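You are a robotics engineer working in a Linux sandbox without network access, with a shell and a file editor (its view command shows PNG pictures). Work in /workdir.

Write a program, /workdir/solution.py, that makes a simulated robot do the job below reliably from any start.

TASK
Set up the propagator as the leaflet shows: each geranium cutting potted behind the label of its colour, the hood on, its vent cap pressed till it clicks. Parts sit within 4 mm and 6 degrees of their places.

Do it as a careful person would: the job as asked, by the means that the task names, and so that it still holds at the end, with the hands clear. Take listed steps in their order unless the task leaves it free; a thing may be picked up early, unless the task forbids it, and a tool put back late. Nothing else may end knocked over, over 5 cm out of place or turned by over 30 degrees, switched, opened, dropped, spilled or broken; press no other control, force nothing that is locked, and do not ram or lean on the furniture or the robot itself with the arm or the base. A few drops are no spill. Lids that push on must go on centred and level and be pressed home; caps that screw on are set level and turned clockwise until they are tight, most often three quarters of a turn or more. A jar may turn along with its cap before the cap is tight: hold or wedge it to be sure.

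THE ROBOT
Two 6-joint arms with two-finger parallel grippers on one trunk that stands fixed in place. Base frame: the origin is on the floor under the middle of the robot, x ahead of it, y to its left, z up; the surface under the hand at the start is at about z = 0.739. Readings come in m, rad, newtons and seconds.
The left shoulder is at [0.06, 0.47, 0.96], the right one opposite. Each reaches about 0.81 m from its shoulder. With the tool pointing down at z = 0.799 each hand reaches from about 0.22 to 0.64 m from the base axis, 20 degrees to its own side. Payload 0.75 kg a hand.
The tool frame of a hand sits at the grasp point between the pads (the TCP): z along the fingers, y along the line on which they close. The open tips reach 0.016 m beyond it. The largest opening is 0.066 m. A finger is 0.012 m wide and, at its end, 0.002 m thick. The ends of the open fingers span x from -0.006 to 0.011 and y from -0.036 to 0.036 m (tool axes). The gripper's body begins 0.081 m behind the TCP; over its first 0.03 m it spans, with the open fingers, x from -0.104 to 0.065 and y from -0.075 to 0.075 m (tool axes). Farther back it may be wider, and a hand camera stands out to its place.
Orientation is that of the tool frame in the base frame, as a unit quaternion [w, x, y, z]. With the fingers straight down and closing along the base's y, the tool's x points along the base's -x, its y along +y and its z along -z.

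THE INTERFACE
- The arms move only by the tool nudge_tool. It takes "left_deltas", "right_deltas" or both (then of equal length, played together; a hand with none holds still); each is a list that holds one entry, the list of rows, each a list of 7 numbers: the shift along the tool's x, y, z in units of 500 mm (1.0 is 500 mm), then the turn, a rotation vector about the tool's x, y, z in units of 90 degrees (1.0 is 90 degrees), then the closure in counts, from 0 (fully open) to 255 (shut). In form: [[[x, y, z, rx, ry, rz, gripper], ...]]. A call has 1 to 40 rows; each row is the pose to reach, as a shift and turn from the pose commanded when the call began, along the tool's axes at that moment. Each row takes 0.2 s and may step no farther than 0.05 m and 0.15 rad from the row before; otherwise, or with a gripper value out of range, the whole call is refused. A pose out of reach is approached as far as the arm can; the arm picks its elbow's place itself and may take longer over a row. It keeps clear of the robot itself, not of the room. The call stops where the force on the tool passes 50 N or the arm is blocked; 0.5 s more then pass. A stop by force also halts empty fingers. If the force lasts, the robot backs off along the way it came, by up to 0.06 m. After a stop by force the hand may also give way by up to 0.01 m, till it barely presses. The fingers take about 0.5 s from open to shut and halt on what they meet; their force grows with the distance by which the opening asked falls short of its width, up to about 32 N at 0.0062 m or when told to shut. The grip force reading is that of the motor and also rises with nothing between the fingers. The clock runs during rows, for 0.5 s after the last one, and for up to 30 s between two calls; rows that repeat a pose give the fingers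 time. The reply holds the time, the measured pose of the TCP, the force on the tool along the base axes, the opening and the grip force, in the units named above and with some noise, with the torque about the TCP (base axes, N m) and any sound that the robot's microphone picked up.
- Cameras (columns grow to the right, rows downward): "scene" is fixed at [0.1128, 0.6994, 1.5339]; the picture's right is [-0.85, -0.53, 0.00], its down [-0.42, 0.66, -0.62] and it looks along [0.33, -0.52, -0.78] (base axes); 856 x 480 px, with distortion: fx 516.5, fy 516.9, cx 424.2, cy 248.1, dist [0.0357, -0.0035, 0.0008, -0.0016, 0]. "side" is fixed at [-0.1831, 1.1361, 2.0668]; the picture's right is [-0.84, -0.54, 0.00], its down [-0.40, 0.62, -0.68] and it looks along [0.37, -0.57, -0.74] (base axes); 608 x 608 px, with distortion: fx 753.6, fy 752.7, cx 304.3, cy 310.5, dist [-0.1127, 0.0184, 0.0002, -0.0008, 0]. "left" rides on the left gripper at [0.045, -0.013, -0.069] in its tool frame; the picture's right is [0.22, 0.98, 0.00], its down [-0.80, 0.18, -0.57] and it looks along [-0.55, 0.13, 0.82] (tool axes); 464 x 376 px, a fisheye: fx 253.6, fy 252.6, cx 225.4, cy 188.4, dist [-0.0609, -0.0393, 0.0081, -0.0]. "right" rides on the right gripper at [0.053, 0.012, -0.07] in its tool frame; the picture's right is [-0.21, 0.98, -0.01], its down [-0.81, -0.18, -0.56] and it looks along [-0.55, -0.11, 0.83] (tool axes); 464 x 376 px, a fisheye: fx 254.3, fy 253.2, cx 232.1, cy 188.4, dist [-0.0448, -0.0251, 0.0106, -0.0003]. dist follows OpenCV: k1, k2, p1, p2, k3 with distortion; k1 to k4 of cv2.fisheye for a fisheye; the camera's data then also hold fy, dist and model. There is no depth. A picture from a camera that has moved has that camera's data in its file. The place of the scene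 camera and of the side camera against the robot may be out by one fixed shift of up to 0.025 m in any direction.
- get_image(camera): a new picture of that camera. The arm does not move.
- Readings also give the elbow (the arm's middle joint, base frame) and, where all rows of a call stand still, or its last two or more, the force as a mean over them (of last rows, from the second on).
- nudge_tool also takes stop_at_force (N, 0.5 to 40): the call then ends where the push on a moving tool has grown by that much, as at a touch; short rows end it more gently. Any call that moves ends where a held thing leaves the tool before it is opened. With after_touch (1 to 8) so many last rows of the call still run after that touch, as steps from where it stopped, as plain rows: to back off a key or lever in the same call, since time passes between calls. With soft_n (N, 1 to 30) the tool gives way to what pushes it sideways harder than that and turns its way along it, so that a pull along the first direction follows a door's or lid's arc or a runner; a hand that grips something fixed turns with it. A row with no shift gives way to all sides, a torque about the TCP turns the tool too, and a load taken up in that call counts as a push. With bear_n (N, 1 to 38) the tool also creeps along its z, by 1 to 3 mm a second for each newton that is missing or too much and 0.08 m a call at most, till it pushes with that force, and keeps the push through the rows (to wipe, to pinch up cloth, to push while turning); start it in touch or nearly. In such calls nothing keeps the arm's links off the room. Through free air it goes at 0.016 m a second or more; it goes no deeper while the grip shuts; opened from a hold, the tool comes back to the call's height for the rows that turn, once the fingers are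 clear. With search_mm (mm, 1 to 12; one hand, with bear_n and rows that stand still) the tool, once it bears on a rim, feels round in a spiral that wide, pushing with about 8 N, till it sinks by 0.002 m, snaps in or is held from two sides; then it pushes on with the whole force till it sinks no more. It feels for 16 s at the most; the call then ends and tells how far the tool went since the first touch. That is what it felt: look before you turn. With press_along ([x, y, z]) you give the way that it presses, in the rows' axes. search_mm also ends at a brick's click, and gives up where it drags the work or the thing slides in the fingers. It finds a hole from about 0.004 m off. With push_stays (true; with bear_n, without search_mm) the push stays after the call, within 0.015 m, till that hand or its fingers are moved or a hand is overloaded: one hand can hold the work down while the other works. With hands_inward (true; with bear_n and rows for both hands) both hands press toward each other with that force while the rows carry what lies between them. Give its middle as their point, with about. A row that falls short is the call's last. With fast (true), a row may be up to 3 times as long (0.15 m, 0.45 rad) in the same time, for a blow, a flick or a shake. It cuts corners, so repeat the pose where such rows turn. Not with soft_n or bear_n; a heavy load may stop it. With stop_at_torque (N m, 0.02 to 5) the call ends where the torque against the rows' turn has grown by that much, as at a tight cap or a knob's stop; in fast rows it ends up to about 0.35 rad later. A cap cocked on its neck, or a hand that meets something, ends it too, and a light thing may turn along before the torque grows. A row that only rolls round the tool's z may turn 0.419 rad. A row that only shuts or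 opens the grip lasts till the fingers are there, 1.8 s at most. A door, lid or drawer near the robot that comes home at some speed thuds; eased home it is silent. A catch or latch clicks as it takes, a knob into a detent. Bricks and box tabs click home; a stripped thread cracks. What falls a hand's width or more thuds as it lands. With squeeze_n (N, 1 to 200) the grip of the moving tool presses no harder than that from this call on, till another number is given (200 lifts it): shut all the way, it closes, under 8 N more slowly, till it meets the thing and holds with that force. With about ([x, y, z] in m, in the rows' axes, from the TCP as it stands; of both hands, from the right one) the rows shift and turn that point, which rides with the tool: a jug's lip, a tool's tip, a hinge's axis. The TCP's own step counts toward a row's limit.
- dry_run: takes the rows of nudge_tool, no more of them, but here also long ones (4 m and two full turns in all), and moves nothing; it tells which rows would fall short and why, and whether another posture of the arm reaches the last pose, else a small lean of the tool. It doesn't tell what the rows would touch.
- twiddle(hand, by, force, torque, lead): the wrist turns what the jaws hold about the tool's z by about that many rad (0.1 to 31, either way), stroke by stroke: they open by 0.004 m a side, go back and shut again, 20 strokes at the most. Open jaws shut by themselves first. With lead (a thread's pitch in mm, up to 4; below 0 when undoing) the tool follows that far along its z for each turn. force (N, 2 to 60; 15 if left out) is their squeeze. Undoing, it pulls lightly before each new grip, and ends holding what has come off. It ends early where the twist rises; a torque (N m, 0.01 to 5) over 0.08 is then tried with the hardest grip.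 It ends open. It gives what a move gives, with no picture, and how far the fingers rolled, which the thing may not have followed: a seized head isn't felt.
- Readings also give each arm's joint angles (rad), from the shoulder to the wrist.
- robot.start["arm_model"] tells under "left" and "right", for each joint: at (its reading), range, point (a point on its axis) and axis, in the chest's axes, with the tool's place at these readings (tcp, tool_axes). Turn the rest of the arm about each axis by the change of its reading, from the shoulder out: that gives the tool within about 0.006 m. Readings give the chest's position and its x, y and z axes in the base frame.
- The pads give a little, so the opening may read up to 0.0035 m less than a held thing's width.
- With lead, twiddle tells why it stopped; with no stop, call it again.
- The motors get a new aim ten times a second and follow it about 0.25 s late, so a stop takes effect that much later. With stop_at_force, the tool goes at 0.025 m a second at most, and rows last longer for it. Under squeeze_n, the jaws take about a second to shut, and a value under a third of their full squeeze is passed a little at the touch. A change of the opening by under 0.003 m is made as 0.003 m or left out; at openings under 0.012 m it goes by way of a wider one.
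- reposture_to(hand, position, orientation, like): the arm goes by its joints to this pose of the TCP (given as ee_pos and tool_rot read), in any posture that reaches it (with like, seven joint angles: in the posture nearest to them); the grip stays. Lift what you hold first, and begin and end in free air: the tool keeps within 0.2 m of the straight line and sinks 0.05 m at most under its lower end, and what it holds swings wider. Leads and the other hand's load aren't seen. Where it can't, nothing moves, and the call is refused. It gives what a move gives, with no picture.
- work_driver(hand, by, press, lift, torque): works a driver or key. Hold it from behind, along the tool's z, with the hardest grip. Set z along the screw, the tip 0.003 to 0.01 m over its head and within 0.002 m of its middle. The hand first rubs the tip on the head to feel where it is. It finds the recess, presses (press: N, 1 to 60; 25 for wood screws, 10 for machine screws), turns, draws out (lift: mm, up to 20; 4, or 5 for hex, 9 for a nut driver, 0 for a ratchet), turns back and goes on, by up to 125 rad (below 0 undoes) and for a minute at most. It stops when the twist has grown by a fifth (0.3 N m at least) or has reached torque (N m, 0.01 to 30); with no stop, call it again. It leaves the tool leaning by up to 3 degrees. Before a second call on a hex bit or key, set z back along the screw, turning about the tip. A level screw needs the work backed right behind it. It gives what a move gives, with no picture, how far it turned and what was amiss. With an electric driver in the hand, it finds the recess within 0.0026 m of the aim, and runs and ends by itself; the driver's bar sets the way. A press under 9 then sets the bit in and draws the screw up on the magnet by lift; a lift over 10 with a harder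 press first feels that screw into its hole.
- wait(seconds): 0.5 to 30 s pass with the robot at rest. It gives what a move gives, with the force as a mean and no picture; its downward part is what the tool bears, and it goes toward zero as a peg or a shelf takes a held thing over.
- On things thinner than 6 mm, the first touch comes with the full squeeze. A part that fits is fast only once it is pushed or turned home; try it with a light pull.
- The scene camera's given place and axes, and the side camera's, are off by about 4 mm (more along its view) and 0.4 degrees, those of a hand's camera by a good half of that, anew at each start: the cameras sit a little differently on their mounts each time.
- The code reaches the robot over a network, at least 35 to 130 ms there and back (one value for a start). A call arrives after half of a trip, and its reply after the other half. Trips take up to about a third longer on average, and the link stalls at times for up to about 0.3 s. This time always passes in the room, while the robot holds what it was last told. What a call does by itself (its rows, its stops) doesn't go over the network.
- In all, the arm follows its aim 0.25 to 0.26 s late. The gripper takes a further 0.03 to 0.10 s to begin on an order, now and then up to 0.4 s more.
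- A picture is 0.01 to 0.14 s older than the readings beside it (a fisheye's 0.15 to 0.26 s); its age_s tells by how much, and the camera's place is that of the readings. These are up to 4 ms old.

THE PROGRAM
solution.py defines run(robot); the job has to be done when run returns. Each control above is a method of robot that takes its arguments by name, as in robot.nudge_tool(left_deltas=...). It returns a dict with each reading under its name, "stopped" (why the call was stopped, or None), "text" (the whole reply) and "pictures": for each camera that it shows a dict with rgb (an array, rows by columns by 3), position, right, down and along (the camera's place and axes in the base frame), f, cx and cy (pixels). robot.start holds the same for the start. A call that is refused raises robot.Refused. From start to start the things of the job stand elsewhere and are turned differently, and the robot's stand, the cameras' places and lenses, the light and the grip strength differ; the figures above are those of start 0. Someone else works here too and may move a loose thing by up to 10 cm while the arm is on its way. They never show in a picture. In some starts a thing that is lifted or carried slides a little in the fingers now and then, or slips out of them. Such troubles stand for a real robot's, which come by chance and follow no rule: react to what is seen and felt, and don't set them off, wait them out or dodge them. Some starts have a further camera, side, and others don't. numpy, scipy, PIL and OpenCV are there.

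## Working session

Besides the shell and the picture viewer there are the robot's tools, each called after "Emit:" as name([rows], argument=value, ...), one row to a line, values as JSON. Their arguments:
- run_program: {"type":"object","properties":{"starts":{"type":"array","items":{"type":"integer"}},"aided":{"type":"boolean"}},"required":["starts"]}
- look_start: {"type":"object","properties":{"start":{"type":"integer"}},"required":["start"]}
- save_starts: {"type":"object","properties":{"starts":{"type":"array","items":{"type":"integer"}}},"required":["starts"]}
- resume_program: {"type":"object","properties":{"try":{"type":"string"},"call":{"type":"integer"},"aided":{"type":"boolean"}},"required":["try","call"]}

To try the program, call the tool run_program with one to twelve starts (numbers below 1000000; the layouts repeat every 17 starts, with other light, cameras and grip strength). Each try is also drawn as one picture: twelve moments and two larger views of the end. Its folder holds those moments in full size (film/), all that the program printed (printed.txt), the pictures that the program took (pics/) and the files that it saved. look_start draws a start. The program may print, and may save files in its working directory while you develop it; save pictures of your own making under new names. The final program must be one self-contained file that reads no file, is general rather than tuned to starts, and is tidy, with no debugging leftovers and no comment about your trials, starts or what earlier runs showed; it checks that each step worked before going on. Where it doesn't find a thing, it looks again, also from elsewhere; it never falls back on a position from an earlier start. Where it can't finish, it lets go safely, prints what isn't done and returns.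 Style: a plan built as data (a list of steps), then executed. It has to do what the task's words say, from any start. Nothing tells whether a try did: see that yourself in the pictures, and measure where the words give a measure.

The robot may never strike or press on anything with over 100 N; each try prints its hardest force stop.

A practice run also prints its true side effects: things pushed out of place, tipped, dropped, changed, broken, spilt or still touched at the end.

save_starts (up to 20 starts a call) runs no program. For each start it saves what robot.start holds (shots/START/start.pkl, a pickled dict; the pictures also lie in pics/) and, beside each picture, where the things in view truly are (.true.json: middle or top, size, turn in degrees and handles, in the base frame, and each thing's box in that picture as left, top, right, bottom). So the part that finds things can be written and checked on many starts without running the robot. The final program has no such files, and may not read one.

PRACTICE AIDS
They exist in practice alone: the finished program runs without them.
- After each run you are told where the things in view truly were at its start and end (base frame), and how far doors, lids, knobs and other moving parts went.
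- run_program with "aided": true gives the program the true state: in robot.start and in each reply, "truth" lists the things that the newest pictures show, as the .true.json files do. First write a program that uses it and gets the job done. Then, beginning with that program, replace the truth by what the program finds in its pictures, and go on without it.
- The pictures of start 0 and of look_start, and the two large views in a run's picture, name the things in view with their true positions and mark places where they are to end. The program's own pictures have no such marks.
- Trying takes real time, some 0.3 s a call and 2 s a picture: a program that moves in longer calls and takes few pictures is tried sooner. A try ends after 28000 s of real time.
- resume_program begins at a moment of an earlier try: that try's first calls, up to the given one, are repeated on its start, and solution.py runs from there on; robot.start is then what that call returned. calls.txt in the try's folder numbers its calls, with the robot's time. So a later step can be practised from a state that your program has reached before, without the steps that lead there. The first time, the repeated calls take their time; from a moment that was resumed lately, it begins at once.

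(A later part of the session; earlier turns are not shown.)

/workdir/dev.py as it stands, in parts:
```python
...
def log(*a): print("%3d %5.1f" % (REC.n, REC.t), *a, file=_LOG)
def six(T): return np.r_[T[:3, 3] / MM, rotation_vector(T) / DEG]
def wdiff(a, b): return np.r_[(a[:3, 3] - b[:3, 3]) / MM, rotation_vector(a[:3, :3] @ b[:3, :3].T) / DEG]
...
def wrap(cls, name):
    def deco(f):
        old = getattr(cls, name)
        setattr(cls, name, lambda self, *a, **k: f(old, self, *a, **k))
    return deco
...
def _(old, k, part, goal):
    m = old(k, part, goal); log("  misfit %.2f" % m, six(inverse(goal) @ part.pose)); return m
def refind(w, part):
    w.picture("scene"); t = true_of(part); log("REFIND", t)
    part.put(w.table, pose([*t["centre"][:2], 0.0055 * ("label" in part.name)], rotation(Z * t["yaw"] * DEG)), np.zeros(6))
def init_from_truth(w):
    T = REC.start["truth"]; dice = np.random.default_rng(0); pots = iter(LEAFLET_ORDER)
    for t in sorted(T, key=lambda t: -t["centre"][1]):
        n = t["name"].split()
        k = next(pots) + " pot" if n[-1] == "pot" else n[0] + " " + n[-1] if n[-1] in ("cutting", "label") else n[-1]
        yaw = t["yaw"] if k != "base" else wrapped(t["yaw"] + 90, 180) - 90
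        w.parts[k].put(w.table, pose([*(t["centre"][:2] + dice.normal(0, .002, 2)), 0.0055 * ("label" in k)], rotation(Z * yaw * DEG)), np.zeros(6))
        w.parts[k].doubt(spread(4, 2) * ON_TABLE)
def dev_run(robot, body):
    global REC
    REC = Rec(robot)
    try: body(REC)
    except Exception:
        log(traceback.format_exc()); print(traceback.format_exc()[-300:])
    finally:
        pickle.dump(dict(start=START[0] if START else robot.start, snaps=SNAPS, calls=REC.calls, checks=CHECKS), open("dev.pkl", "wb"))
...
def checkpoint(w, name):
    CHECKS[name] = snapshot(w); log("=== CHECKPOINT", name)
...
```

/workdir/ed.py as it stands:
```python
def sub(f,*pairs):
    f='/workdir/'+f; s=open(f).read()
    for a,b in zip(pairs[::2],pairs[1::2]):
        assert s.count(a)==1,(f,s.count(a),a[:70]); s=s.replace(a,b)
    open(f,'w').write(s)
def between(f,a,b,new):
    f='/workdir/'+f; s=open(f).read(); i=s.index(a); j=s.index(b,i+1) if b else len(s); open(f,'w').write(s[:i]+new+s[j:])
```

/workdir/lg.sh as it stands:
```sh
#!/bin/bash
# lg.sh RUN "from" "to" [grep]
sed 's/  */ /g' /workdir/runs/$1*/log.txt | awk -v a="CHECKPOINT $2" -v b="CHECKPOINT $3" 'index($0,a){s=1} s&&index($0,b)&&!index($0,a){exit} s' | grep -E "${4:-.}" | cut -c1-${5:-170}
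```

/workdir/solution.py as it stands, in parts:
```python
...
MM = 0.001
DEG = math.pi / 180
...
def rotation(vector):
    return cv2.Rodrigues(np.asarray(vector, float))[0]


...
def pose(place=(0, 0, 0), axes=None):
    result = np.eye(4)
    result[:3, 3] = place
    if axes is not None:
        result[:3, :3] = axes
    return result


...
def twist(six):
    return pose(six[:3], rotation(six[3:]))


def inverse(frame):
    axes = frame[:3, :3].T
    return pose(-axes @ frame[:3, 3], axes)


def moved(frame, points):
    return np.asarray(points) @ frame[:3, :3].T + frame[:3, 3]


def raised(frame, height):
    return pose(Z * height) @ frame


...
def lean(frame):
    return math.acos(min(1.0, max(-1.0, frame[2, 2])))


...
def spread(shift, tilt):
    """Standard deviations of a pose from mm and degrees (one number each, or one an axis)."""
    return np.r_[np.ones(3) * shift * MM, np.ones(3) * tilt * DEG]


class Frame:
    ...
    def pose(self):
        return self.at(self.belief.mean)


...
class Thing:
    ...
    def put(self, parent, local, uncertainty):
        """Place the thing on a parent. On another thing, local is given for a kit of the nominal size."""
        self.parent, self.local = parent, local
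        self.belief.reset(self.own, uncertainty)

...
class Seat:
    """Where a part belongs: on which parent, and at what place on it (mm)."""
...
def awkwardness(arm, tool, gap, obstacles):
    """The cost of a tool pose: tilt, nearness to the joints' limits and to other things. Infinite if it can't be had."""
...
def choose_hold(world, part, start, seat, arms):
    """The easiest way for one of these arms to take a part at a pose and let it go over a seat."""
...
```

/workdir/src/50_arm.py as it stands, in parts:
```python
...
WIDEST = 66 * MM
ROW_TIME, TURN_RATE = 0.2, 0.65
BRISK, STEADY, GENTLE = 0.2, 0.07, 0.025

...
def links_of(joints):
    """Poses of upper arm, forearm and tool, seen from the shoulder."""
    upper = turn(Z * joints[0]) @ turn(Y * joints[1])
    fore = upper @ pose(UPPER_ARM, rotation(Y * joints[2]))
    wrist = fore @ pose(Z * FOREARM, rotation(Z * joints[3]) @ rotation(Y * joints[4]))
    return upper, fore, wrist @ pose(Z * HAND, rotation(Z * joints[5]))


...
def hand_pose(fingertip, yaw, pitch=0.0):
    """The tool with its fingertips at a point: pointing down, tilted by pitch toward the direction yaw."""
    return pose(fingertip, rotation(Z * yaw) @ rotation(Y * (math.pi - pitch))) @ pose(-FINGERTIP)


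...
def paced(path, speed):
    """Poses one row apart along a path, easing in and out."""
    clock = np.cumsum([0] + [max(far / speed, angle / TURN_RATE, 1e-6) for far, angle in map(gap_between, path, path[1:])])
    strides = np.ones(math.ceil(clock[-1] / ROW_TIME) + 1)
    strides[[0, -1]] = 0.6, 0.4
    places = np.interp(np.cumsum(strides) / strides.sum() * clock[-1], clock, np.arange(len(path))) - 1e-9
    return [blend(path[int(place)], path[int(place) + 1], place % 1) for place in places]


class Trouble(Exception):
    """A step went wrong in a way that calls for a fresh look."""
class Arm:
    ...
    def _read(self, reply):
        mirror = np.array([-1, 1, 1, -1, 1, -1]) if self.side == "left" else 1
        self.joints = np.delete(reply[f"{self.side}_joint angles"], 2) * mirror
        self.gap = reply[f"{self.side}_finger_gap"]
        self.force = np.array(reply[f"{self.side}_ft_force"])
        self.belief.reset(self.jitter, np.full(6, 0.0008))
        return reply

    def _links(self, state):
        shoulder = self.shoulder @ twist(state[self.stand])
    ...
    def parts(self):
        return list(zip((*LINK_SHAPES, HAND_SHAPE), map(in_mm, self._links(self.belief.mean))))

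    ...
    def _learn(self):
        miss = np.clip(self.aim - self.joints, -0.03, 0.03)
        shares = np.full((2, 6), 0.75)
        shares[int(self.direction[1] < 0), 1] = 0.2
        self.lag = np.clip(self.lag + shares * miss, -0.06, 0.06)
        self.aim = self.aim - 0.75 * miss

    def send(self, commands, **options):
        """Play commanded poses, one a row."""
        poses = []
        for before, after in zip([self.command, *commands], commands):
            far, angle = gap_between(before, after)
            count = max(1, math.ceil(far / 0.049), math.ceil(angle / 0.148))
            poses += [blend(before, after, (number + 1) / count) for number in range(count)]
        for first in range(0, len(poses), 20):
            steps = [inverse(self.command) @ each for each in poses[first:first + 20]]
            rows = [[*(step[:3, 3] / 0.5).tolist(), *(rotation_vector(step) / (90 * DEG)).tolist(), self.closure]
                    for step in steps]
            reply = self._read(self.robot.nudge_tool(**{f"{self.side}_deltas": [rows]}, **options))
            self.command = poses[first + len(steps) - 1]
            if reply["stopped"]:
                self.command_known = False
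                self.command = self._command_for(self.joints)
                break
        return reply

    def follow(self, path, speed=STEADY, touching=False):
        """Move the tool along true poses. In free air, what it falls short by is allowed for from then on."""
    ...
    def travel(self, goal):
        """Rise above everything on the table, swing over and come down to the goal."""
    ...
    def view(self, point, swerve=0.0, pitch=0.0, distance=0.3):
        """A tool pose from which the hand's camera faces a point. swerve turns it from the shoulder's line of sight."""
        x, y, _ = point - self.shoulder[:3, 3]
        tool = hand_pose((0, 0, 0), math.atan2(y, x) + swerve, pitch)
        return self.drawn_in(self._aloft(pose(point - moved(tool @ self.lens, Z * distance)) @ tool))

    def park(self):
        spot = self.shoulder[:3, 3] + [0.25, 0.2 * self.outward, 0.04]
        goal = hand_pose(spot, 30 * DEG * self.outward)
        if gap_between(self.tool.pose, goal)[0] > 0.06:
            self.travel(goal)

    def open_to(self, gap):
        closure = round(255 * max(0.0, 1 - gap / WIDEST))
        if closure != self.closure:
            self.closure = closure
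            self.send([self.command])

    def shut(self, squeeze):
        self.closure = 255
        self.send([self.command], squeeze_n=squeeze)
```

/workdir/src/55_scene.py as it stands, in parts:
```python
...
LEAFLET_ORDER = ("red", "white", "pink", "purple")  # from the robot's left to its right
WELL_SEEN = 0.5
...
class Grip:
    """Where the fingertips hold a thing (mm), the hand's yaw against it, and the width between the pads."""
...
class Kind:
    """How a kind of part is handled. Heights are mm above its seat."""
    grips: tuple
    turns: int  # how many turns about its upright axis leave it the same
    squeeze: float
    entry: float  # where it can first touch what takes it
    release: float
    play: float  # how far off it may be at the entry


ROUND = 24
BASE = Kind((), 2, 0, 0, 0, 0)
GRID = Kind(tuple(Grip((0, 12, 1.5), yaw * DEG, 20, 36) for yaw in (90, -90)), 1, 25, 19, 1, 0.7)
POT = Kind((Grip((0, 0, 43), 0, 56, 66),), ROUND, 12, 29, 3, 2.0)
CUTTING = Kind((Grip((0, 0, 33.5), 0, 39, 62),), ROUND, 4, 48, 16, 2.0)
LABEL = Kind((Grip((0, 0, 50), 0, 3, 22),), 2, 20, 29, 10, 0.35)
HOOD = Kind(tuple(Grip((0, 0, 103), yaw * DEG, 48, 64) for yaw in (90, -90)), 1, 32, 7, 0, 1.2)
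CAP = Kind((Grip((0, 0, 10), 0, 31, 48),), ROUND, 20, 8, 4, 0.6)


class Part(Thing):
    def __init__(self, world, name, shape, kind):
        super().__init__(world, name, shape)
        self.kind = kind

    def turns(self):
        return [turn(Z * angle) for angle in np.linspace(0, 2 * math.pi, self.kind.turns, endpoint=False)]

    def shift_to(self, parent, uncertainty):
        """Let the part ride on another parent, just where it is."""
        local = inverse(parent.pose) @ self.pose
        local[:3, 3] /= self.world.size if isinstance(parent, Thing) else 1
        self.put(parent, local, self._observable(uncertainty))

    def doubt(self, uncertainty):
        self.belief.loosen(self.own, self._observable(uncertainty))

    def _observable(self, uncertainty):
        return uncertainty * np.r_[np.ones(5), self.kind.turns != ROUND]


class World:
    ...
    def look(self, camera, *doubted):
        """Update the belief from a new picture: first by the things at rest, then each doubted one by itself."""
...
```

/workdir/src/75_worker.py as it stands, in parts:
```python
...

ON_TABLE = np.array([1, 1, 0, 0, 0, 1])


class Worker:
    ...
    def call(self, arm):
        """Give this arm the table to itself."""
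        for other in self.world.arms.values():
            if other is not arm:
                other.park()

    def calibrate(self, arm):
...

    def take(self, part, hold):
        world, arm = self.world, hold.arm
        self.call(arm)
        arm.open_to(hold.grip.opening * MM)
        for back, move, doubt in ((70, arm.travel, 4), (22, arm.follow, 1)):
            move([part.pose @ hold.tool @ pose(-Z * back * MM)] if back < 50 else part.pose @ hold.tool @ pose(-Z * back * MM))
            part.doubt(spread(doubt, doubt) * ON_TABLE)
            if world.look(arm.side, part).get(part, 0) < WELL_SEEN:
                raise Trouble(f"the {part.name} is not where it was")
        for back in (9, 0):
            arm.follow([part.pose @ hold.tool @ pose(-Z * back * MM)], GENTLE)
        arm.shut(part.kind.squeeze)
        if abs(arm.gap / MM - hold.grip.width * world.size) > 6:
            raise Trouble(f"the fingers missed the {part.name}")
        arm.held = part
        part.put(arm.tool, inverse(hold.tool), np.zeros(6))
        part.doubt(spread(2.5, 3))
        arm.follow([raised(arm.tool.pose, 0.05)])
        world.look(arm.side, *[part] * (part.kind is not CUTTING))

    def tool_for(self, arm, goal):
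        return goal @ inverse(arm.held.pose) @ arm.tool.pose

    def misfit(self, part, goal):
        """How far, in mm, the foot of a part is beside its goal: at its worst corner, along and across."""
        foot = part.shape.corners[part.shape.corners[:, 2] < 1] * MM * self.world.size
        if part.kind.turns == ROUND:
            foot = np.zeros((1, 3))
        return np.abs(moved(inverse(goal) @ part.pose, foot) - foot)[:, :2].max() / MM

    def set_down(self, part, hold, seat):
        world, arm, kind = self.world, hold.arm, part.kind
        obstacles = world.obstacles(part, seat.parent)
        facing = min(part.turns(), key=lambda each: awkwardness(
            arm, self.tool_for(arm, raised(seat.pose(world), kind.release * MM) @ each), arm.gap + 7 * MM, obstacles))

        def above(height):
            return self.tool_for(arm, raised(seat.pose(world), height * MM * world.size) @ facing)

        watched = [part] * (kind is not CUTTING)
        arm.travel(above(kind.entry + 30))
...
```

```bash
cd /workdir && ./lg.sh 010_start11 "pink cutting" "purple label" 'move|shut|look' 130 | sed -n '1,60p' | awk 'NR<12 || NR>24'; python3 - <<'E'
import pickle
d=pickle.load(open('runs/010_start11/dev.pkl','rb'))
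print([(i+1,round(c[2]['left_finger_gap']*1000,1),c[2]['left_finger_force']) for i,c in enumerate(d['calls']) if 'left_finger_gap' in c[2] and (256<i<284 or 295<i<304)])
E
```

```text
253 337.4 move l [337.4 -59.2 99.2] miss [-11.2 -1.3 -12.6 1.3 -1.8 -0.5] F [ 1.3 -2.3 3. ]
254 337.4 look#99 left n2 weak {} | pink cutting 1.00 err[-2.6 -2. -0.2] yaw0 tilt 0/0 0.1s
255 339.2 move l [340.5 -70.1 52.6] miss [ -1.8 4.7 -14.6 1.1 -0.6 -0.1] F [-7.6 12.6 1.1]
256 339.2 look#100 left n2 weak {} | pink cutting 1.00 err[-2.6 -1.8 -0.2] yaw0 tilt 0/0 0.1s
257 340.8 move l [341.6 -72.8 40. ] miss [ -2.9 3.1 -10.4 0.6 -0.3 -0.2] F [-6.3 10.5 1.3]
258 342.2 move l [342.4 -74.8 31.3] miss [ -0.7 2.2 -10. 0.4 -0.1 -0.1] F [-7.6 14. 1. ]
259 344.8 shut gap 35.0
260 346.6 move l [341.9 -74.9 71.8] miss [-0.7 0.2 13.4 -1.9 -0.9 -0.1] F [ 0.8 -2.1 -4.4]
261 346.6 look#101 left n1 weak {} 0.1s
262 350.5 move l [493.9 215.1 120.1] miss [ 0.5 0.9 -2.6 -2.2 0.1 0.2] F [ 2.2 -1. 2.5]
263 350.5 look#102 left n6 weak {'hood': 0.5, 'cap': 0.0, 'pink pot': 0.3} 0.1s
277 361.9 look#109 left n6 weak {'hood': 0.16, 'cap': 0.07, 'pink pot': 0.12} 0.1s
278 363.3 move l [494.8 215.1 94. ] miss [ 3. -1.3 -0.9 -0.5 -1.2 0.2] F [ 2.1 -1.5 4.1]
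279 363.3 look#110 left n6 weak {'base': 0.57, 'hood': 0.19, 'cap': 0.07, 'pink pot': 0.14} 0.1s
280 365.2 move l [494.9 215.1 88.4] miss [ 2.2 -1.2 -2.7 -0.3 -0.7 -0. ] F [-2.8 0.5 1.2]
281 365.2 look#111 left n6 weak {'base': 0.55, 'grid': 0.59, 'hood': 0.09, 'cap': 0.0, 'pink pot': 0.11} 0.1s
282 367.2 move l [495.1 215.1 62.2] miss [ 3.8 -2. 6.6 -0.5 -1.2 0.1] F [-4. 2.2 1. ]
284 370.6 move l [498.4 213.3 163. ] miss [ -6.1 4.4 -12.8 1.1 1.6 0.3] F [-1.7 -0.2 -5.1]
287 377.7 move l [310.1 669.8 255.8] miss [ 0.5 0.8 2.7 0.4 -0.3 -0.2] F [6.7 4.8 1.4]
291 386.1 move l [489.4 90.2 100.8] miss [-1.2 0.8 0.8 0.1 0.3 0.2] F [ 2.4 -1.4 2.7]
292 386.1 look#113 left n7 weak {'base': 0.58, 'grid': 0.58, 'purple pot': 0.23} | purple cutting 0.96 err[-4. -0.5 -0.5] yaw0 til
293 388.1 move l [489.7 85.1 53.1] miss [ 1.9 -0.3 1.3 -0.4 -0.3 0.1] F [ 3.1 -2.8 3. ]
294 388.1 look#114 left n6 weak {'hood': 0.5, 'purple pot': 0.2} | purple cutting 1.00 err[-3.7 -0.8 -0.5] yaw0 tilt 0/0 0.2s
295 390.0 move l [490.1 83.3 40.2] miss [-1.8 0.8 -2.2 0.3 0.4 -0.2] F [-9.1 8.6 1.1]
296 391.4 move l [490.3 82.2 31.3] miss [-0.6 0.8 -1.1 0.3 0.4 -0. ] F [-10.4 10.2 1.5]
297 394.5 shut gap 36.5
298 396.3 move l [491.1 79.5 80.1] miss [-1.3 -0.7 -4.9 0. -0.1 -0.2] F [ 1.3 -1.6 -4.1]
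299 396.3 look#115 left n5 weak {'purple pot': 0.0} 0.1s
300 399.4 move l [487.3 157.6 122.1] miss [ 1.5 -1.6 6.7 -0.4 -0.7 0.4] F [ 1.3 -2.4 2.5]
301 399.4 look#116 left n6 weak {'base': 0.33, 'grid': 0.13, 'hood': 0.54, 'pink pot': 0.12, 'purple pot': 0.29} 0.1s
302 402.2 move l [487.3 157.6 105.3] miss [ 1.2 -0.8 -0.4 -0.2 0. 0.2] F [ 0.6 -1.1 2.2]
304 405.7 move l [488.5 156.8 200.8] miss [-2.2 1.4 3.7 -0.1 0. 0.2] F [-1.2 1.9 -6.2]
307 412.5 move l [310.1 669.8 255.7] miss [-0.4 1.6 3.3 0.4 -0.5 0.1] F [1.1 0.1 4.9]
310 418.4 move l [333. 164. 101.3] miss [-0.6 0.1 1.4 0.1 0.1 -0. ] F [ 1.1 -1.9 3.3]
311 418.4 look#118 left n7 weak {'cap': 0.49, 'pink cutting': 0.07, 'purple pot': 0.38} | purple cutting -1.00 err[ 0. 0. 25.5] ya
313 424.6 move l [310.1 669.8 255.8] miss [-0.4 -2.3 -1.5 -0. 0.4 -0.3] F [-0.6 -0.9 -5.9]
[(258, 61.4, 0.0), (259, 35.0, 2.6), (260, 34.8, 2.7), (262, 34.6, 2.9), (264, 33.1, 2.3), (266, 31.9, 2.2), (268, 31.7, 1.4), (270, 31.7, 2.6), (272, 31.7, 2.5), (274, 31.7, 2.6), (276, 31.7, 2.9), (278, 31.7, 2.7), (280, 30.5, 2.0), (282, 25.0, 0.7), (283, 66.0, 0.1), (284, 66.0, 0.0), (297, 36.5, 3.8), (298, 36.5, 3.5), (300, 36.5, 4.2), (302, 34.3, 2.8), (303, 66.0, 0.0), (304, 66.0, 0.1)]
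```

```bash
cd /workdir && python3 - <<'E'
import pickle,numpy as np
np.set_printoptions(precision=3,suppress=True,linewidth=200)
d=pickle.load(open('runs/010_start11/dev.pkl','rb'))
for i in (253,255,257,258,260,262): print(i,np.array(d['calls'][i-1][2]['left_joint angles']))
for n in (97,98,99,100,101,102):
    a=d['snaps'][n][1]['arms']['left']; print(n,a['aim'],a['lag'].ravel())
print(d['start']['arm_model']['left']['range'])
E
grep -h TEXT runs/010_start*/log.txt runs/008*/log.txt | cut -c1-330 | head
```

```text
253 [ 1.115  0.82   0.     1.028 -0.031  1.058 -0.119]
255 [ 1.091  0.934  0.     0.976 -0.003  1.002 -0.145]
257 [ 1.091  0.96   0.     0.955  0.007  0.991 -0.15 ]
258 [ 1.087  0.991  0.     0.923  0.014  0.991 -0.154]
260 [ 1.086  0.871  0.     0.944  0.024  1.044 -0.157]
262 [ 0.476  0.517  0.     1.466  0.166  1.028 -1.773]
97 [-0.951  0.857  0.931  0.176  1.14   2.554] [ 0.001  0.025 -0.06  -0.005  0.06   0.002  0.001  0.06  -0.06  -0.005  0.06   0.002]
98 [ 0.682 -0.088  1.854 -0.002  1.38   0.18 ] [-0.021  0.012 -0.06   0.017  0.06  -0.02  -0.021  0.057 -0.06   0.017  0.06  -0.02 ]
99 [-1.105  0.82   1.012  0.005  1.07   0.133] [ 0.001  0.012 -0.06  -0.005  0.06   0.002  0.001  0.055 -0.06  -0.005  0.06   0.002]
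100 [-1.09   0.932  0.967 -0.002  1.009  0.147] [ 0.005  0.01  -0.06  -0.021  0.06   0.009  0.005  0.049 -0.06  -0.021  0.06   0.009]
101 [-1.086  0.898  0.911 -0.023  1.064  0.156] [ 0.009  0.03  -0.06  -0.029  0.06   0.008  0.009  0.046 -0.06  -0.029  0.06   0.008]
102 [-0.48   0.518  1.46  -0.144  1.035  1.761] [-0.003  0.031 -0.06  -0.007  0.06  -0.014 -0.003  0.05  -0.06  -0.007  0.06  -0.014]
[[-3.05433, 3.05433], [-1.81514, 1.22173], [0.0, 0.0], [0.03491, 3.10669], [-3.05433, 3.05433], [-1.8326, 2.19911], [-3.05433, 3.05433]]
218 289.4    TEXT nudge_tool stopped in row 4 (left hand): the held thing left the tool; the commanded pose is now the measured one
 88 118.0    TEXT nudge_tool left hand out of reach, approached as far as the arm can: row 1 (row 1: the arm can't take that pose from this posture; short by 0.0 m and 0.052 rad)
282 367.2    TEXT nudge_tool stopped in row 4 (left hand): the held thing left the tool; the commanded pose is now the measured one
302 402.2    TEXT nudge_tool stopped in row 7 (left hand): the held thing left the tool; the commanded pose is now the measured one
347 464.4    TEXT nudge_tool left hand out of reach, approached as far as the arm can: row 1 (row 1: the arm can't take that pose from this posture; short by 0.0 m and 0.052 rad)
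384 511.1    TEXT nudge_tool left hand out of reach, approached as far as the arm can: row 1 (row 1: the arm can't take that pose from this posture; short by 0.0 m and 0.052 rad)
456 597.1    TEXT nudge_tool left hand out of reach, approached as far as the arm can: row 1 (row 1: the arm can't take that pose from this posture; short by 0.0 m and 0.07 rad)
  1   1.3    TEXT nudge_tool left joints allow a turn about the tool's z of: [4.014, -1.92]
  3   6.5    TEXT nudge_tool left joints allow a turn about the tool's z of: [2.793, -3.142]
  4   7.7    TEXT nudge_tool right joints allow a turn about the tool's z of: [2.269, -3.665]
```

```bash
cd /workdir && grep -c "out of reach" runs/010_start*/log.txt; python3 - <<'E'
import pickle,numpy as np
np.set_printoptions(precision=3,suppress=True,linewidth=200)
d=pickle.load(open('runs/010_start11/dev.pkl','rb'))
def show(i):
    n,kw,r=d['calls'][i-1]
    if 'left_joint angles' not in r: return
    rows=np.array(kw.get('left_deltas',[[[0]*7]])[0])
    print(i,n,len(rows),rows[0]*[500,500,500,1.571,1.571,1.571,1],np.array(r['left_joint angles']),'OOR'*('out of reach' in r['text']))
for i in list(range(84,91))+list(range(282,288))+list(range(344,349)): show(i)
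for n in range(20,100,4):
    a=d['snaps'][n][1]['arms']['left']; print(n,(a['lag'][0]*1000).round(),end=' ')
E
```

```text
runs/010_start0/log.txt:0
runs/010_start11/log.txt:4
85 nudge_tool 4 [  0.571  -1.393   4.474   0.003   0.005   0.002 255.   ] [ 0.665  0.644  0.     1.36  -0.112  1.033 -0.407] 
87 nudge_tool 8 [ -4.705   6.831 -19.334  -0.023  -0.038  -0.006 255.   ] [ 0.667  0.654  0.     1.367 -0.115  0.988 -0.405] 
88 nudge_tool 1 [ 0.  0.  0.  0.  0.  0. 25.] [ 0.667  0.654  0.     1.367 -0.115  0.986 -0.405] OOR
89 nudge_tool 8 [-13.409  12.291 -44.577  -0.04   -0.068   0.002  25.   ] [ 0.667  0.513  0.     1.381 -0.113  1.068 -0.417] 
90 nudge_tool 1 [0. 0. 0. 0. 0. 0. 0.] [ 0.67   0.513  0.     1.379 -0.115  1.07  -0.415] 
282 nudge_tool 7 [ -1.441  -1.375   9.023  -0.004  -0.001   0.004 255.   ] [ 0.492  0.602  0.     1.494  0.134  0.904 -1.758] 
283 nudge_tool 1 [0. 0. 0. 0. 0. 0. 0.] [ 0.492  0.602  0.     1.494  0.134  0.908 -1.759] 
284 nudge_tool 9 [-0.429 -0.405 -8.329  0.008  0.002 -0.001  0.   ] [ 0.492  0.485  0.     1.398  0.108  1.152 -1.712] 
285 reposture_to 1 [0. 0. 0. 0. 0. 0. 0.] [ 0.494  0.485  0.     1.318  0.093  1.213 -1.693] 
286 nudge_tool 20 [ -2.38    3.126 -31.838  -0.014   0.006  -0.001   0.   ] [-0.476 -0.028  0.     1.719 -0.033  1.417 -0.4  ] 
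287 nudge_tool 5 [16.598 13.056  0.721  0.004  0.009 -0.129  0.   ] [-0.66  -0.106  0.     1.834 -0.023  1.403 -0.159] 
344 nudge_tool 4 [  0.694  -0.615   2.073   0.002   0.001  -0.001 255.   ] [ 0.707  0.585  0.     1.47  -0.099  0.981 -0.89 ] 
346 nudge_tool 6 [  0.133   6.131 -13.097  -0.026  -0.015  -0.005 255.   ] [ 0.71   0.585  0.     1.471 -0.108  0.949 -0.881] 
347 nudge_tool 1 [  0.   0.   0.   0.   0.   0. 213.] [ 0.71   0.585  0.     1.471 -0.112  0.946 -0.88 ] OOR
348 nudge_tool 8 [ -3.018   8.853 -23.127  -0.035  -0.02   -0.003 213.   ] [ 0.714  0.44   0.     1.48  -0.112  1.035 -0.88 ] 
20 [ 1.  2. -0.  1. -1.  4.] 24 [ 0.  0.  6.  2.  3. -1.] 28 [ 1.  0.  5. -1. -4.  1.] 32 [ 1. -1. -5. -5.  1.  6.] 36 [  0.  23. -19.  -5.  21.   6.] 40 [ -6.  13. -60.  13.  60. -15.] 44 [ -2.  18. -60.   3.  60.   4.] 48 [ -1.  17. -60.   0.  60.   5.] 52 [-21.  30. -35.  45.  60. -45.] 56 [ -7.  17. -60.  13.  60. -11.] 60 [ -8.  23. -59.  13.  60. -12.] 64 [ -7.  37. -60.  14.  60. -10.] 68 [-14. -10. -60.  38.  60. -38.] 72 [ -9.  -1. -55.  16.  60. -13.] 76 [ -8.  10. -58.  15.  60. -14.] 80 [-17.  12. -60.  15.  60. -15.] 84 [ -8.  28. -60.   5.  60.  -8.] 88 [ -9.  24. -60.  14.  60. -15.] 92 [-10.  33. -60.  22.  60. -16.] 96 [-19.  23. -60.  17.  60. -20.] 
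```

```bash
cd /workdir && python3 - <<'E'
from ed import *
between('src/50_arm.py','            if reply["stopped"]:\n                self.command_known = False','        return reply\n\n    def follow','''            if reply["stopped"] or "out of reach" in reply["text"]:
                self.command_known = False
            if reply["stopped"]:
                self.command = self.shoulder @ links_of(self.joints)[2]
                break
''')
sub('src/50_arm.py','''        self.aim = self.aim - 0.75 * miss
''','''        self.aim = self.aim - 0.75 * miss
        self.command_known &= bool(np.abs(self.lag).max() < 0.045)
''')
between('src/55_scene.py','    play: float','class Part(','''    play: float  # how far off it may be at the entry
    cant: tuple = (0, 0)  # degrees by which one corner leads, along and across
    sweep: tuple = (0, 0)  # mm that this corner enters short of its place and is then slid past it
    bite: float = 4.0  # how deep the corner is in while it slides


ROUND = 24
BASE = Kind((), 2, 0, 0, 0, 0)
GRID = Kind(tuple(Grip((0, 12, 1.5), yaw * DEG, 20, 36) for yaw in (90, -90)), 1, 25, 12, -1, 1.3, (1.7, 5), (2, 2), 4.5)
POT = Kind((Grip((0, 0, 43), 0, 56, 66),), ROUND, 12, 29, 3, 2.0)
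CUTTING = Kind((Grip((0, 0, 33.5), 0, 39, 62),), ROUND, 6, 48, 16, 2.0)
LABEL = Kind((Grip((0, 0, 50), 0, 3, 22),), 2, 30, 29, 3, 0.8, (10, 0), (1.2, 1.3), 3.0)
HOOD = Kind(tuple(Grip((0, 0, 103), yaw * DEG, 48, 64) for yaw in (90, -90)), 1, 32, 7, -1, 1.2)
CAP = Kind((Grip((0, 0, 10), 0, 31, 48),), ROUND, 20, 8, 4, 0.8)


''')
between('src/75_worker.py','    def take(',None,'''    def take(self, part, hold):
        world, arm = self.world, hold.arm
        self.call(arm)
        arm.open_to(hold.grip.opening * MM)

        def check(doubt):
            part.doubt(spread(doubt, doubt) * ON_TABLE)
            if world.look(arm.side, part).get(part, 1) < (0.3 if part.kind is HOOD else WELL_SEEN):
                raise Trouble(f"the {part.name} is not where it was")

        def short_of_it(distance):
            return part.pose @ hold.tool @ pose(-Z * distance * MM)

        arm.travel(arm.facing(part.middle, short_of_it(0), 0.22))
        check(4)
        arm.travel(short_of_it(60))
        check(1)
        arm.follow([short_of_it(22)])
        check(0.5)
        for distance in (9, 0):
            arm.follow([short_of_it(distance)], GENTLE)
        arm.shut(part.kind.squeeze)
        if abs(arm.gap / MM - hold.grip.width * world.size) > 6:
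            raise Trouble(f"the fingers missed the {part.name}")
        shortfall = (inverse(arm.tool.pose) @ short_of_it(0))[:3, 3] * [1, 0, 1]
        arm.held = part
        part.put(arm.tool, pose(shortfall) @ inverse(hold.tool), np.zeros(6))
        part.doubt(spread(2, 3))
        arm.follow([raised(arm.tool.pose, 0.05)])
        self.watch(arm, 0)

    def watch(self, arm, doubt):
        part = arm.held
        part.doubt(spread(doubt, doubt))
        self.world.look(arm.side, *[part] * (part.kind is not CUTTING))

    def tool_for(self, arm, goal):
        return goal @ inverse(arm.held.pose) @ arm.tool.pose

    def misfit(self, part, goal):
        """How far, in mm, the foot of a part is from its goal at its worst corner: along, across and in height."""
        foot = part.shape.corners[part.shape.corners[:, 2] < 1] * MM * self.world.size
        if part.kind.turns == ROUND:
            foot = np.zeros((1, 3))
        return np.abs(moved(inverse(goal) @ part.pose, foot) - foot).max(0) / MM

    def insert(self, arm, seat, facing, corner):
        """Lower the held part into its seat, one corner ahead, and slide that corner home. True if it went in."""
        world, part, kind = self.world, arm.held, arm.held.kind
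        pivot = np.r_[corner * part.shape.corners[:, :2].max(0), 0] * MM * world.size
        cant = np.cross(Z, np.r_[corner * kind.cant, 0]) * DEG

        def goal(height, along=0.0, across=0.0, canted=0.0):
            place = np.r_[corner * kind.sweep * (along, across), height] * MM * world.size
            return seat.pose(world) @ pose(place + pivot, rotation(cant * canted)) @ pose(-pivot) @ facing

        def sinks(speed, *stages):
            path = [self.tool_for(arm, goal(*stage)) for stage in stages]
            arm.follow(path, speed, touching=True)
            return arm.tool.pose[2, 3] - path[-1][2, 3] < 4.5 * MM

        for height in (14, 5, 4, 4, 4, 4):
            hover = (kind.entry + height, -1, -1, 1)
            arm.follow([self.tool_for(arm, goal(*hover))], GENTLE)
            world.parts["base"].doubt(spread(1.5, 0.5) * ON_TABLE * (height > 10))
            self.watch(arm, 2 if height > 10 else 0.1)
            if self.misfit(part, goal(*hover))[:2].max() < kind.play and height < 10:
                break
        level = kind.entry - kind.bite
        if any(kind.sweep):
            sinks(CREEP, (level, -1, -1, 1), (level, -1, 1, 1), (level, 1, 1, 1), (level - 1, 0.5, 0.5, 0))
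        steps = math.ceil((level - kind.release) / 8)
        return all(sinks(GENTLE, (height,)) for height in np.linspace(level, kind.release, steps + 1)[steps > 0:])

    def set_down(self, part, hold, seat):
        world, arm, kind = self.world, hold.arm, part.kind
        obstacles = world.obstacles(part, seat.parent)
        facing = min(part.turns(), key=lambda each: awkwardness(
            arm, self.tool_for(arm, raised(seat.pose(world), kind.release * MM) @ each), arm.gap + 7 * MM, obstacles))
        arm.travel(self.tool_for(arm, raised(seat.pose(world), (kind.entry + 30) * MM) @ facing))
        self.watch(arm, 1)
        for corner in CORNERS * 2:
            if self.insert(arm, seat, facing, corner):
                break
            arm.follow([raised(arm.tool.pose, 0.02)])
        else:
            raise Trouble(f"the {part.name} doesn't go into its place")
        arm.open_to(arm.gap + 9 * MM)
        arm.held = None
        part.put(seat.parent, pose(np.array(seat.place) * MM) @ facing, np.zeros(6))
        part.doubt(spread(3, 3))
        world.parts["base"].doubt(spread(1.5, 0.5) * ON_TABLE)
        arm.follow([raised(arm.tool.pose, 0.07)])
        arm.open_to(WIDEST)
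        world.look(arm.side, part)


''')
sub('src/75_worker.py','ON_TABLE = np.array([1, 1, 0, 0, 0, 1])\n','ON_TABLE = np.array([1, 1, 0, 0, 0, 1])\nCORNERS = [np.array(signs) for signs in ((1, 1), (-1, -1), (1, -1), (-1, 1))]\n')
sub('src/50_arm.py','BRISK, STEADY, GENTLE = 0.2, 0.07, 0.025','BRISK, STEADY, GENTLE, CREEP = 0.2, 0.07, 0.025, 0.005',
'''        tool = hand_pose((0, 0, 0), math.atan2(y, x) + swerve, pitch)
        return''','''        return self.facing(point, hand_pose((0, 0, 0), math.atan2(y, x) + swerve, pitch), distance)

    def facing(self, point, tool, distance):
        """The tool pose shifted so that the hand's camera faces a point from that far."""
        return''',
'max(far / speed, angle / TURN_RATE, 1e-6)','max(far / speed, angle / min(TURN_RATE, 20 * speed), 1e-6)')
sub('dev.py','log("  misfit %.2f" % m, six(','log("  misfit", m, six(')
E
cat > ex7.py <<'E'
import dataclasses
XS = dict(zip(LEAFLET_ORDER, 68 * (np.arange(4) - 1.5)))
def steps(P):
    R=LEAFLET_ORDER[::-1]
    return [('grid',Seat(P['base'],(0,0,28)))]+[(c+' label',Seat(P['grid'],(XS[c],-37,-21))) for c in R]+[('hood',Seat(P['base'],(0,0,40))),('cap',Seat(P['hood'],(90,0,88)))]
VAR={'plain':dict(cant=(0,0),sweep=(0,0),play=0.5),'drag':{}, 'tip':dict(cant=(10,8)), 'xonly':dict(sweep=(1.2,0),play=0.6)}
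@wrap(Worker,'insert')
def _(old,k,arm,seat,facing,corner):
    p=arm.held
    if 'label' in p.name and not hasattr(p,'tried'):
        p.tried=1
        for i,v in enumerate(list(VAR)*2):
            p.kind=dataclasses.replace(LABEL,**VAR[v]); a=p.local@twist(p.belief.mean[p.own]); b=k.world.parts['base'].pose
            ok=old(k,arm,seat,facing,CORNERS[(i//4+len(p.name))%4]); arm.follow([raised(arm.tool.pose,0.052 if ok else .025)]); k.world.parts['base'].doubt(spread(2,1)*ON_TABLE); k.watch(arm,3)
            log('TRIAL',v,ok,'inhand',six(inverse(a)@p.local@twist(p.belief.mean[p.own])),'base',wdiff(k.world.parts['base'].pose,b)[[0,1,5]])
        p.kind=LABEL
    ok=old(k,arm,seat,facing,corner); log('INSERT',p.name,ok); return ok
def go(w,k,todo):
    P=w.parts
    for n,s in todo:
        checkpoint(w,n)
        for _ in range(2):
            h=choose_hold(w,P[n],P[n].pose,s,w.arms.values()); log(n,round(h.cost,1),h.arm and (h.arm.side,round(180-lean(h.tool)/DEG)))
            if not h.arm: break
            try: k.take(P[n],h); k.set_down(P[n],h,s); log('SEAT',n,six(inverse(s.pose(w))@P[n].pose)[:3],round(lean(P[n].pose)/DEG)); break
            except Trouble as e: log('TROUBLE',e); h.arm.open_to(WIDEST); h.arm.held=None; h.arm.park(); refind(w,P[n])
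def body(robot):
    w=World(robot); k=Worker(w); init_from_truth(w); P=w.parts
    for a in w.arms.values(): a.park()
    w.look('scene')
    for s in('right','left'): k.calibrate(w.arms[s])
    go(w,k,steps(P)); checkpoint(w,'press')
def run(robot): dev_run(robot,body)
E
cat src/*.py dev.py ex7.py > solution.py && python3 -c "import ast;ast.parse(open('solution.py').read())"
```

```text
(no output)
```

Emit:
run_program(starts=[0,3,8], aided=true)

```text
start 0: the program ran to its end; ended at 1358 s after 979 calls; force stops 0; side effects: none; picture: runs/011_start0/film.png
truly, at the start (base frame, m): propagator base middle [0.521, 0.179, 0.761], turned -89.0 degrees; pot grid middle [0.385, 0.17, 0.743], turned -91.0 degrees; clay pot middle [0.334, 0.381, 0.764], turned -134.0 degrees; red geranium cutting middle [0.476, -0.03, 0.787], turned -19.0 degrees; red plant label middle [0.62, 0.561, 0.774], turned 104.0 degrees; clay pot middle [0.301, 0.502, 0.764], turned 80.0 degrees; white geranium cutting middle [0.393, -0.042, 0.787], turned -107.0 degrees; white plant label middle [0.614, 0.422, 0.774], turned 94.0 degrees; clay pot middle [0.456, 0.371, 0.764], turned -86.0 degrees; pink geranium cutting middle [0.405, -0.129, 0.787], turned -169.0 degrees; pink plant label middle [0.594, 0.471, 0.774], turned 94.0 degrees; clay pot middle [0.46, 0.485, 0.764], turned 160.0 degrees; purple geranium cutting middle [0.467, -0.141, 0.787], turned -83.0 degrees; purple plant label middle [0.592, 0.518, 0.774], turned 99.0 degrees; clear hood middle [0.677, 0.097, 0.794], turned -92.0 degrees; vent cap middle [0.609, -0.155, 0.748], turned -110.0 degrees
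truly, at the end (base frame, m): propagator base middle [0.546, 0.204, 0.761], turned -76.0 degrees; pot grid middle [0.546, 0.203, 0.77], turned -76.0 degrees; clay pot middle [0.334, 0.381, 0.764], turned -134.0 degrees; red geranium cutting middle [0.476, -0.03, 0.787], turned -19.0 degrees; red plant label middle [0.487, 0.294, 0.803], turned 98.0 degrees; clay pot middle [0.301, 0.502, 0.764], turned 80.0 degrees; white geranium cutting middle [0.393, -0.042, 0.787], turned -107.0 degrees; white plant label middle [0.497, 0.239, 0.782], turned -165.0 degrees; clay pot middle [0.456, 0.371, 0.764], turned -86.0 degrees; pink geranium cutting middle [0.405, -0.129, 0.787], turned -169.0 degrees; pink plant label middle [0.523, 0.131, 0.775], turned -167.0 degrees; clay pot middle [0.46, 0.485, 0.764], turned 160.0 degrees; purple geranium cutting middle [0.467, -0.141, 0.787], turned -83.0 degrees; purple plant label middle [0.501, 0.15, 0.748], turned 3.0 degrees; clear hood middle [0.714, 0.1, 0.794], turned -91.0 degrees; vent cap middle [0.609, -0.155, 0.748], turned -110.0 degrees

start 3: the program ran to its end; ended at 1493 s after 1041 calls; force stops 0; side effects: none; picture: runs/011_start3/film.png
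truly, at the start (base frame, m): propagator base middle [0.501, 0.128, 0.769], turned -86.0 degrees; pot grid middle [0.356, 0.111, 0.75], turned -91.0 degrees; clay pot middle [0.33, 0.309, 0.772], turned -77.0 degrees; red geranium cutting middle [0.485, -0.154, 0.795], turned -123.0 degrees; red plant label middle [0.605, 0.402, 0.782], turned -133.0 degrees; clay pot middle [0.325, 0.464, 0.772], turned -55.0 degrees; white geranium cutting middle [0.424, -0.177, 0.795], turned -61.0 degrees; white plant label middle [0.535, 0.327, 0.782], turned 51.0 degrees; clay pot middle [0.459, 0.365, 0.772], turned -165.0 degrees; pink geranium cutting middle [0.435, -0.094, 0.795], turned -73.0 degrees; pink plant label middle [0.556, 0.372, 0.782], turned -123.0 degrees; clay pot middle [0.43, 0.452, 0.772], turned -85.0 degrees; purple geranium cutting middle [0.344, -0.085, 0.795], turned -105.0 degrees; purple plant label middle [0.627, 0.437, 0.782], turned 62.0 degrees; clear hood middle [0.652, 0.111, 0.802], turned -86.0 degrees; vent cap middle [0.632, -0.142, 0.755], turned -84.0 degrees
truly, at the end (base frame, m): 
                           ~~~~~~^^^^^^^^
  File "solution.py", line 1285, in refind
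    part.put(w.table, pose([*t["centre"][:2], 0.0055 * ("label" in part.name)], rotation(Z * t["yaw"] * DEG)), np.zeros(6))
                             ~^^^^^^^^^^
TypeError: 'NoneType' object is not subscriptable

start 8: the program ran to its end; ended at 857 s after 570 calls; force stops 0; side effects: none; picture: runs/011_start8/film.png
truly, at the start (base frame, m): propagator base middle [0.537, 0.151, 0.762], turned -90.0 degrees; pot grid middle [0.384, 0.166, 0.743], turned -97.0 degrees; clay pot middle [0.356, 0.36, 0.765], turned -90.0 degrees; red geranium cutting middle [0.401, -0.03, 0.788], turned -103.0 degrees; red plant label middle [0.613, 0.432, 0.775], turned 109.0 degrees; clay pot middle [0.425, 0.476, 0.765], turned -78.0 degrees; white geranium cutting middle [0.32, -0.027, 0.788], turned -85.0 degrees; white plant label middle [0.581, 0.517, 0.775], turned -67.0 degrees; clay pot middle [0.457, 0.401, 0.765], turned -93.0 degrees; pink geranium cutting middle [0.478, -0.196, 0.788], turned -89.0 degrees; pink plant label middle [0.584, 0.476, 0.775], turned 113.0 degrees; clay pot middle [0.495, 0.511, 0.765], turned -89.0 degrees; purple geranium cutting middle [0.494, -0.058, 0.788], turned -66.0 degrees; purple plant label middle [0.61, 0.377, 0.775], turned -76.0 degrees; clear hood middle [0.68, 0.169, 0.795], turned -89.0 degrees; vent cap middle [0.533, -0.093, 0.748], turned -109.0 degrees
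truly, at the end (base frame, m): propagator base middle [0.667, 0.083, 0.762], turned -89.0 degrees; pot grid middle [0.667, 0.082, 0.77], turned -88.0 degrees; clay pot middle [0.356, 0.36, 0.765], turned -90.0 degrees; red geranium cutting middle [0.401, -0.03, 0.788], turned -103.0 degrees; red plant label middle [0.612, 0.432, 0.775], turned 109.0 degrees; clay pot middle [0.425, 0.476, 0.765], turned -78.0 degrees; white geranium cutting middle [0.32, -0.027, 0.788], turned -85.0 degrees; white plant label middle [0.603, 0.192, 0.77], turned -88.0 degrees; clay pot middle [0.457, 0.401, 0.765], turned -93.0 degrees; pink geranium cutting middle [0.478, -0.196, 0.788], turned -89.0 degrees; pink plant label middle [0.581, 0.109, 0.77], turned -80.0 degrees; clay pot middle [0.495, 0.511, 0.765], turned -89.0 degrees; purple geranium cutting middle [0.494, -0.058, 0.788], turned -66.0 degrees; purple plant label middle [0.544, 0.049, 0.77], turned -93.0 degrees; clear hood middle [0.778, 0.173, 0.795], turned -89.0 degrees; vent cap middle [0.533, -0.093, 0.748], turned -109.0 degrees
```

```bash
cd /workdir && for r in 0 8; do grep -E "TRIAL|INSERT|SEAT|TROUBLE|TEXT.*(stop|reach)" runs/011_start$r/log.txt | sed 's/  */ /g' | cut -c1-110 | head -24; done; ./lg.sh 011_start8 grid "purple label" 'move|misfit|shut' | tail -16
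```

```text
 49 76.1 INSERT grid True
 53 80.2 SEAT grid [ 0.1 -0.8 0.7] 0
 84 114.8 TRIAL plain True inhand [-0.3 -0.1 0.2 0.1 0.1 -0.2] base [ 0.5 2. -0.2]
 95 131.8 TRIAL drag False inhand [ 0. -0.3 -0.7 -0.1 -0.7 0.4] base [ 3.2 -3.5 0.8]
115 167.7 TRIAL tip True inhand [-0.1 -0.3 -0.8 0.6 -1.2 1.5] base [ 0.1 -0.4 0.2]
134 190.4 TRIAL xonly True inhand [-0.1 -0.3 -0.8 0.1 0.1 1.7] base [ 0. -0. 0.]
149 203.4 TRIAL plain False inhand [ 0.1 0.4 -0.3 -0.2 -0.1 -2.9] base [16.3 -0.6 5.5]
168 226.6 TRIAL drag True inhand [ 0.9 -0.5 -0.9 -1.1 0.4 -0.4] base [14.7 0.8 5.4]
183 246.3 TRIAL tip False inhand [-0.4 -0.2 -0.6 -0. 0.2 0.1] base [3.3 1.4 1.5]
198 264.3 TRIAL xonly False inhand [-0.1 0.6 0.2 -0.2 1. -1.3] base [-0.7 -0.6 -0.2]
216 310.3 INSERT purple label False
232 331.0 INSERT purple label False
251 378.5 INSERT purple label False
265 397.3 INSERT purple label False
286 451.9 INSERT purple label True
290 456.1 SEAT purple label [0. 0. 0.] 0
297 464.8 TROUBLE the pink label is not where it was
327 500.6 TRIAL plain False inhand [-0.6 -0.3 -0.1 0.1 -0.4 -0.7] base [-0.6 0.1 -0. ]
344 523.5 TRIAL drag False inhand [-0. -0.1 -1. 0.5 -1. 0.2] base [ 0.8 -0.7 0. ]
363 546.1 TRIAL tip True inhand [-0. -0.1 -0.4 -0.3 0.3 0.3] base [-1.2 1.6 -0.1]
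380 567.5 TRIAL xonly False inhand [-0.4 -0.1 -1.2 0.4 -0.5 -0.3] base [ 2.1 -2.4 0.1]
391 577.3 TRIAL plain False inhand [ 1.6 -0.2 -0.9 -1. -0.2 -0.4] base [ 0.5 -0.1 0. ]
409 597.1 TRIAL drag False inhand [ 0.7 -0.2 -1.9 -0.8 0.1 -1. ] base [ 0.5 -0.7 0.1]
427 617.7 TRIAL tip False inhand [ 0.4 0.1 -1.8 -0.2 0.4 0.6] base [0.4 0.2 0.1]
 49 77.2 INSERT grid True
 53 81.1 SEAT grid [0.9 2. 0.8] 0
 82 113.0 TRIAL plain False inhand [ 0.2 -0. -0.6 0.1 0.9 0.3] base [ 0.9 -0.3 0. ]
 99 136.1 TRIAL drag False inhand [ 0.3 0.2 -1. -0.1 0.8 0.3] base [ 1.5 -0.5 0.7]
120 174.9 TRIAL tip True inhand [ 0.7 0. -1.4 0. -0.7 -0. ] base [-0. -0.5 -0.2]
139 202.7 TRIAL xonly True inhand [ 0.5 0.1 -1. 0. -0. -0.1] base [ 0. 0. -0.]
156 218.2 TRIAL plain True inhand [ 0.3 -0.1 -0.7 -0.2 -0.3 -0.1] base [ 0. 0. -0.]
173 239.1 TRIAL drag False inhand [-1.3 0.1 0.9 0.3 2.5 -0. ] base [17. -2.4 6.4]
182 254.4 TRIAL tip False inhand [-0.5 0.2 0.2 0.2 1.2 -0. ] base [ 0. 0. -0.]
193 270.5 TRIAL xonly True inhand [-0.3 0. 0.5 0.1 1.6 0. ] base [-0. -0. -0.]
212 312.6 INSERT purple label True
216 317.1 SEAT purple label [0. 0. 0.] 0
240 347.8 TRIAL plain False inhand [ 0.3 0.6 -0. 0.7 0.7 0.2] base [12.4 -5.3 0.8]
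258 376.4 TRIAL drag False inhand [ 0.3 -0.7 0.5 -0.9 -0.3 -1.4] base [2.4 0.3 0.9]
275 396.5 TRIAL tip False inhand [-0.5 -0.1 -0.5 -0.1 0.4 0.4] base [5.4 1.1 0.7]
293 426.7 TRIAL xonly False inhand [-0.5 -0.1 0.5 0.2 0.5 0.5] base [ 7. -3.2 -0.5]
308 440.2 TRIAL plain False inhand [-0.3 -0.1 0.2 -0.1 0.1 0. ] base [ 1.6 0.3 -0.2]
319 455.5 TRIAL drag False inhand [-0.1 0.2 0.1 0.2 0.1 0. ] base [-0.2 -0.1 0. ]
332 472.9 TRIAL tip False inhand [-0.2 -0.1 -0.2 -0. 0.2 0. ] base [ 0.2 -0.3 0.3]
349 491.7 TRIAL xonly False inhand [-0.2 0.1 0.9 -0. 0.1 0.1] base [ 0.1 0.1 -0.2]
365 522.0 INSERT pink label False
373 534.5 INSERT pink label False
392 565.5 INSERT pink label True
396 569.8 SEAT pink label [-0.5 -2.2 -0.6] 1
 29 51.5 move l [275.9 167.1 140.6] miss [ 2. -2.6 1.2 -0.3 0.2 -0.1] F [ 4.8 -6.8 -1.2]
 31 53.7 move l [386.9 165.6 61. ] miss [-1.9 2.2 -0.8 0.4 0.4 0.7] F [ 1.1 -0.4 2.9]
 33 55.5 move l [391.2 165.7 23.3] miss [-1.4 -0.3 -0.5 0.1 0. -0.3] F [-5.2 3.3 3.1]
 35 57.2 move l [392.4 165.4 10.4] miss [ 0. 1.2 -0.9 0.1 -0. 0. ] F [-5.6 3.7 3.5]
 36 58.6 move l [393.5 165.2 1.5] miss [ 0.5 0.3 0.4 0. -0.1 0. ] F [-5.5 4.9 4.2]
 37 60.0 shut gap 17.6
 38 61.8 move l [395.4 165.4 51.9] miss [-1.1 -0.6 -1.6 -0.2 0.3 -0.5] F [ 0.4 -0.5 -5.3]
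 40 64.5 move l [548.5 150.2 70.1] miss [-1.5 4.2 0.4 0.1 -0.1 0.5] F [ 2.9 -2.5 1.7]
 42 66.3 move l [547. 152. 60.5] miss [ 0.1 -0.3 -2.3 0.2 0.1 0. ] F [-12.7 8.8 -0.1]
 43 66.3 misfit [0.1 0.1 3.8] [ 0.1 -0. -3. -0.2 0.3 -0. ]
 44 67.9 move l [547. 152. 51.9] miss [ 0.1 -0.6 0. 0.1 0. -0.1] F [-2.5 1.9 1.7]
 45 67.9 misfit [0.6 0.6 1. ] [ 0.5 0.4 -0.5 -0.2 0.2 -0.1]
 47 74.8 move l [549.1 149.2 34.5] miss [ 0.1 -1.8 -0.3 -0.1 0.1 0.1] F [ 13.9 -10.5 -4.4]
 48 76.0 move l [548.1 150.2 31.3] miss [ 0.4 -1.5 -0.6 0.1 0.1 0.2] F [ 13.4 -10.1 -3.3]
 49 77.2 move l [548.1 150.2 27.2] miss [ 1.6 -2.3 3.7 -0.1 -0.3 -0.1] F [ 2.9 -2.2 1.5]
 51 80.1 move l [550. 147.6 99.8] miss [-0.4 -1.8 -0.1 -0.3 -0.1 -0.4] F [-0.1 0.9 -5.1]
```

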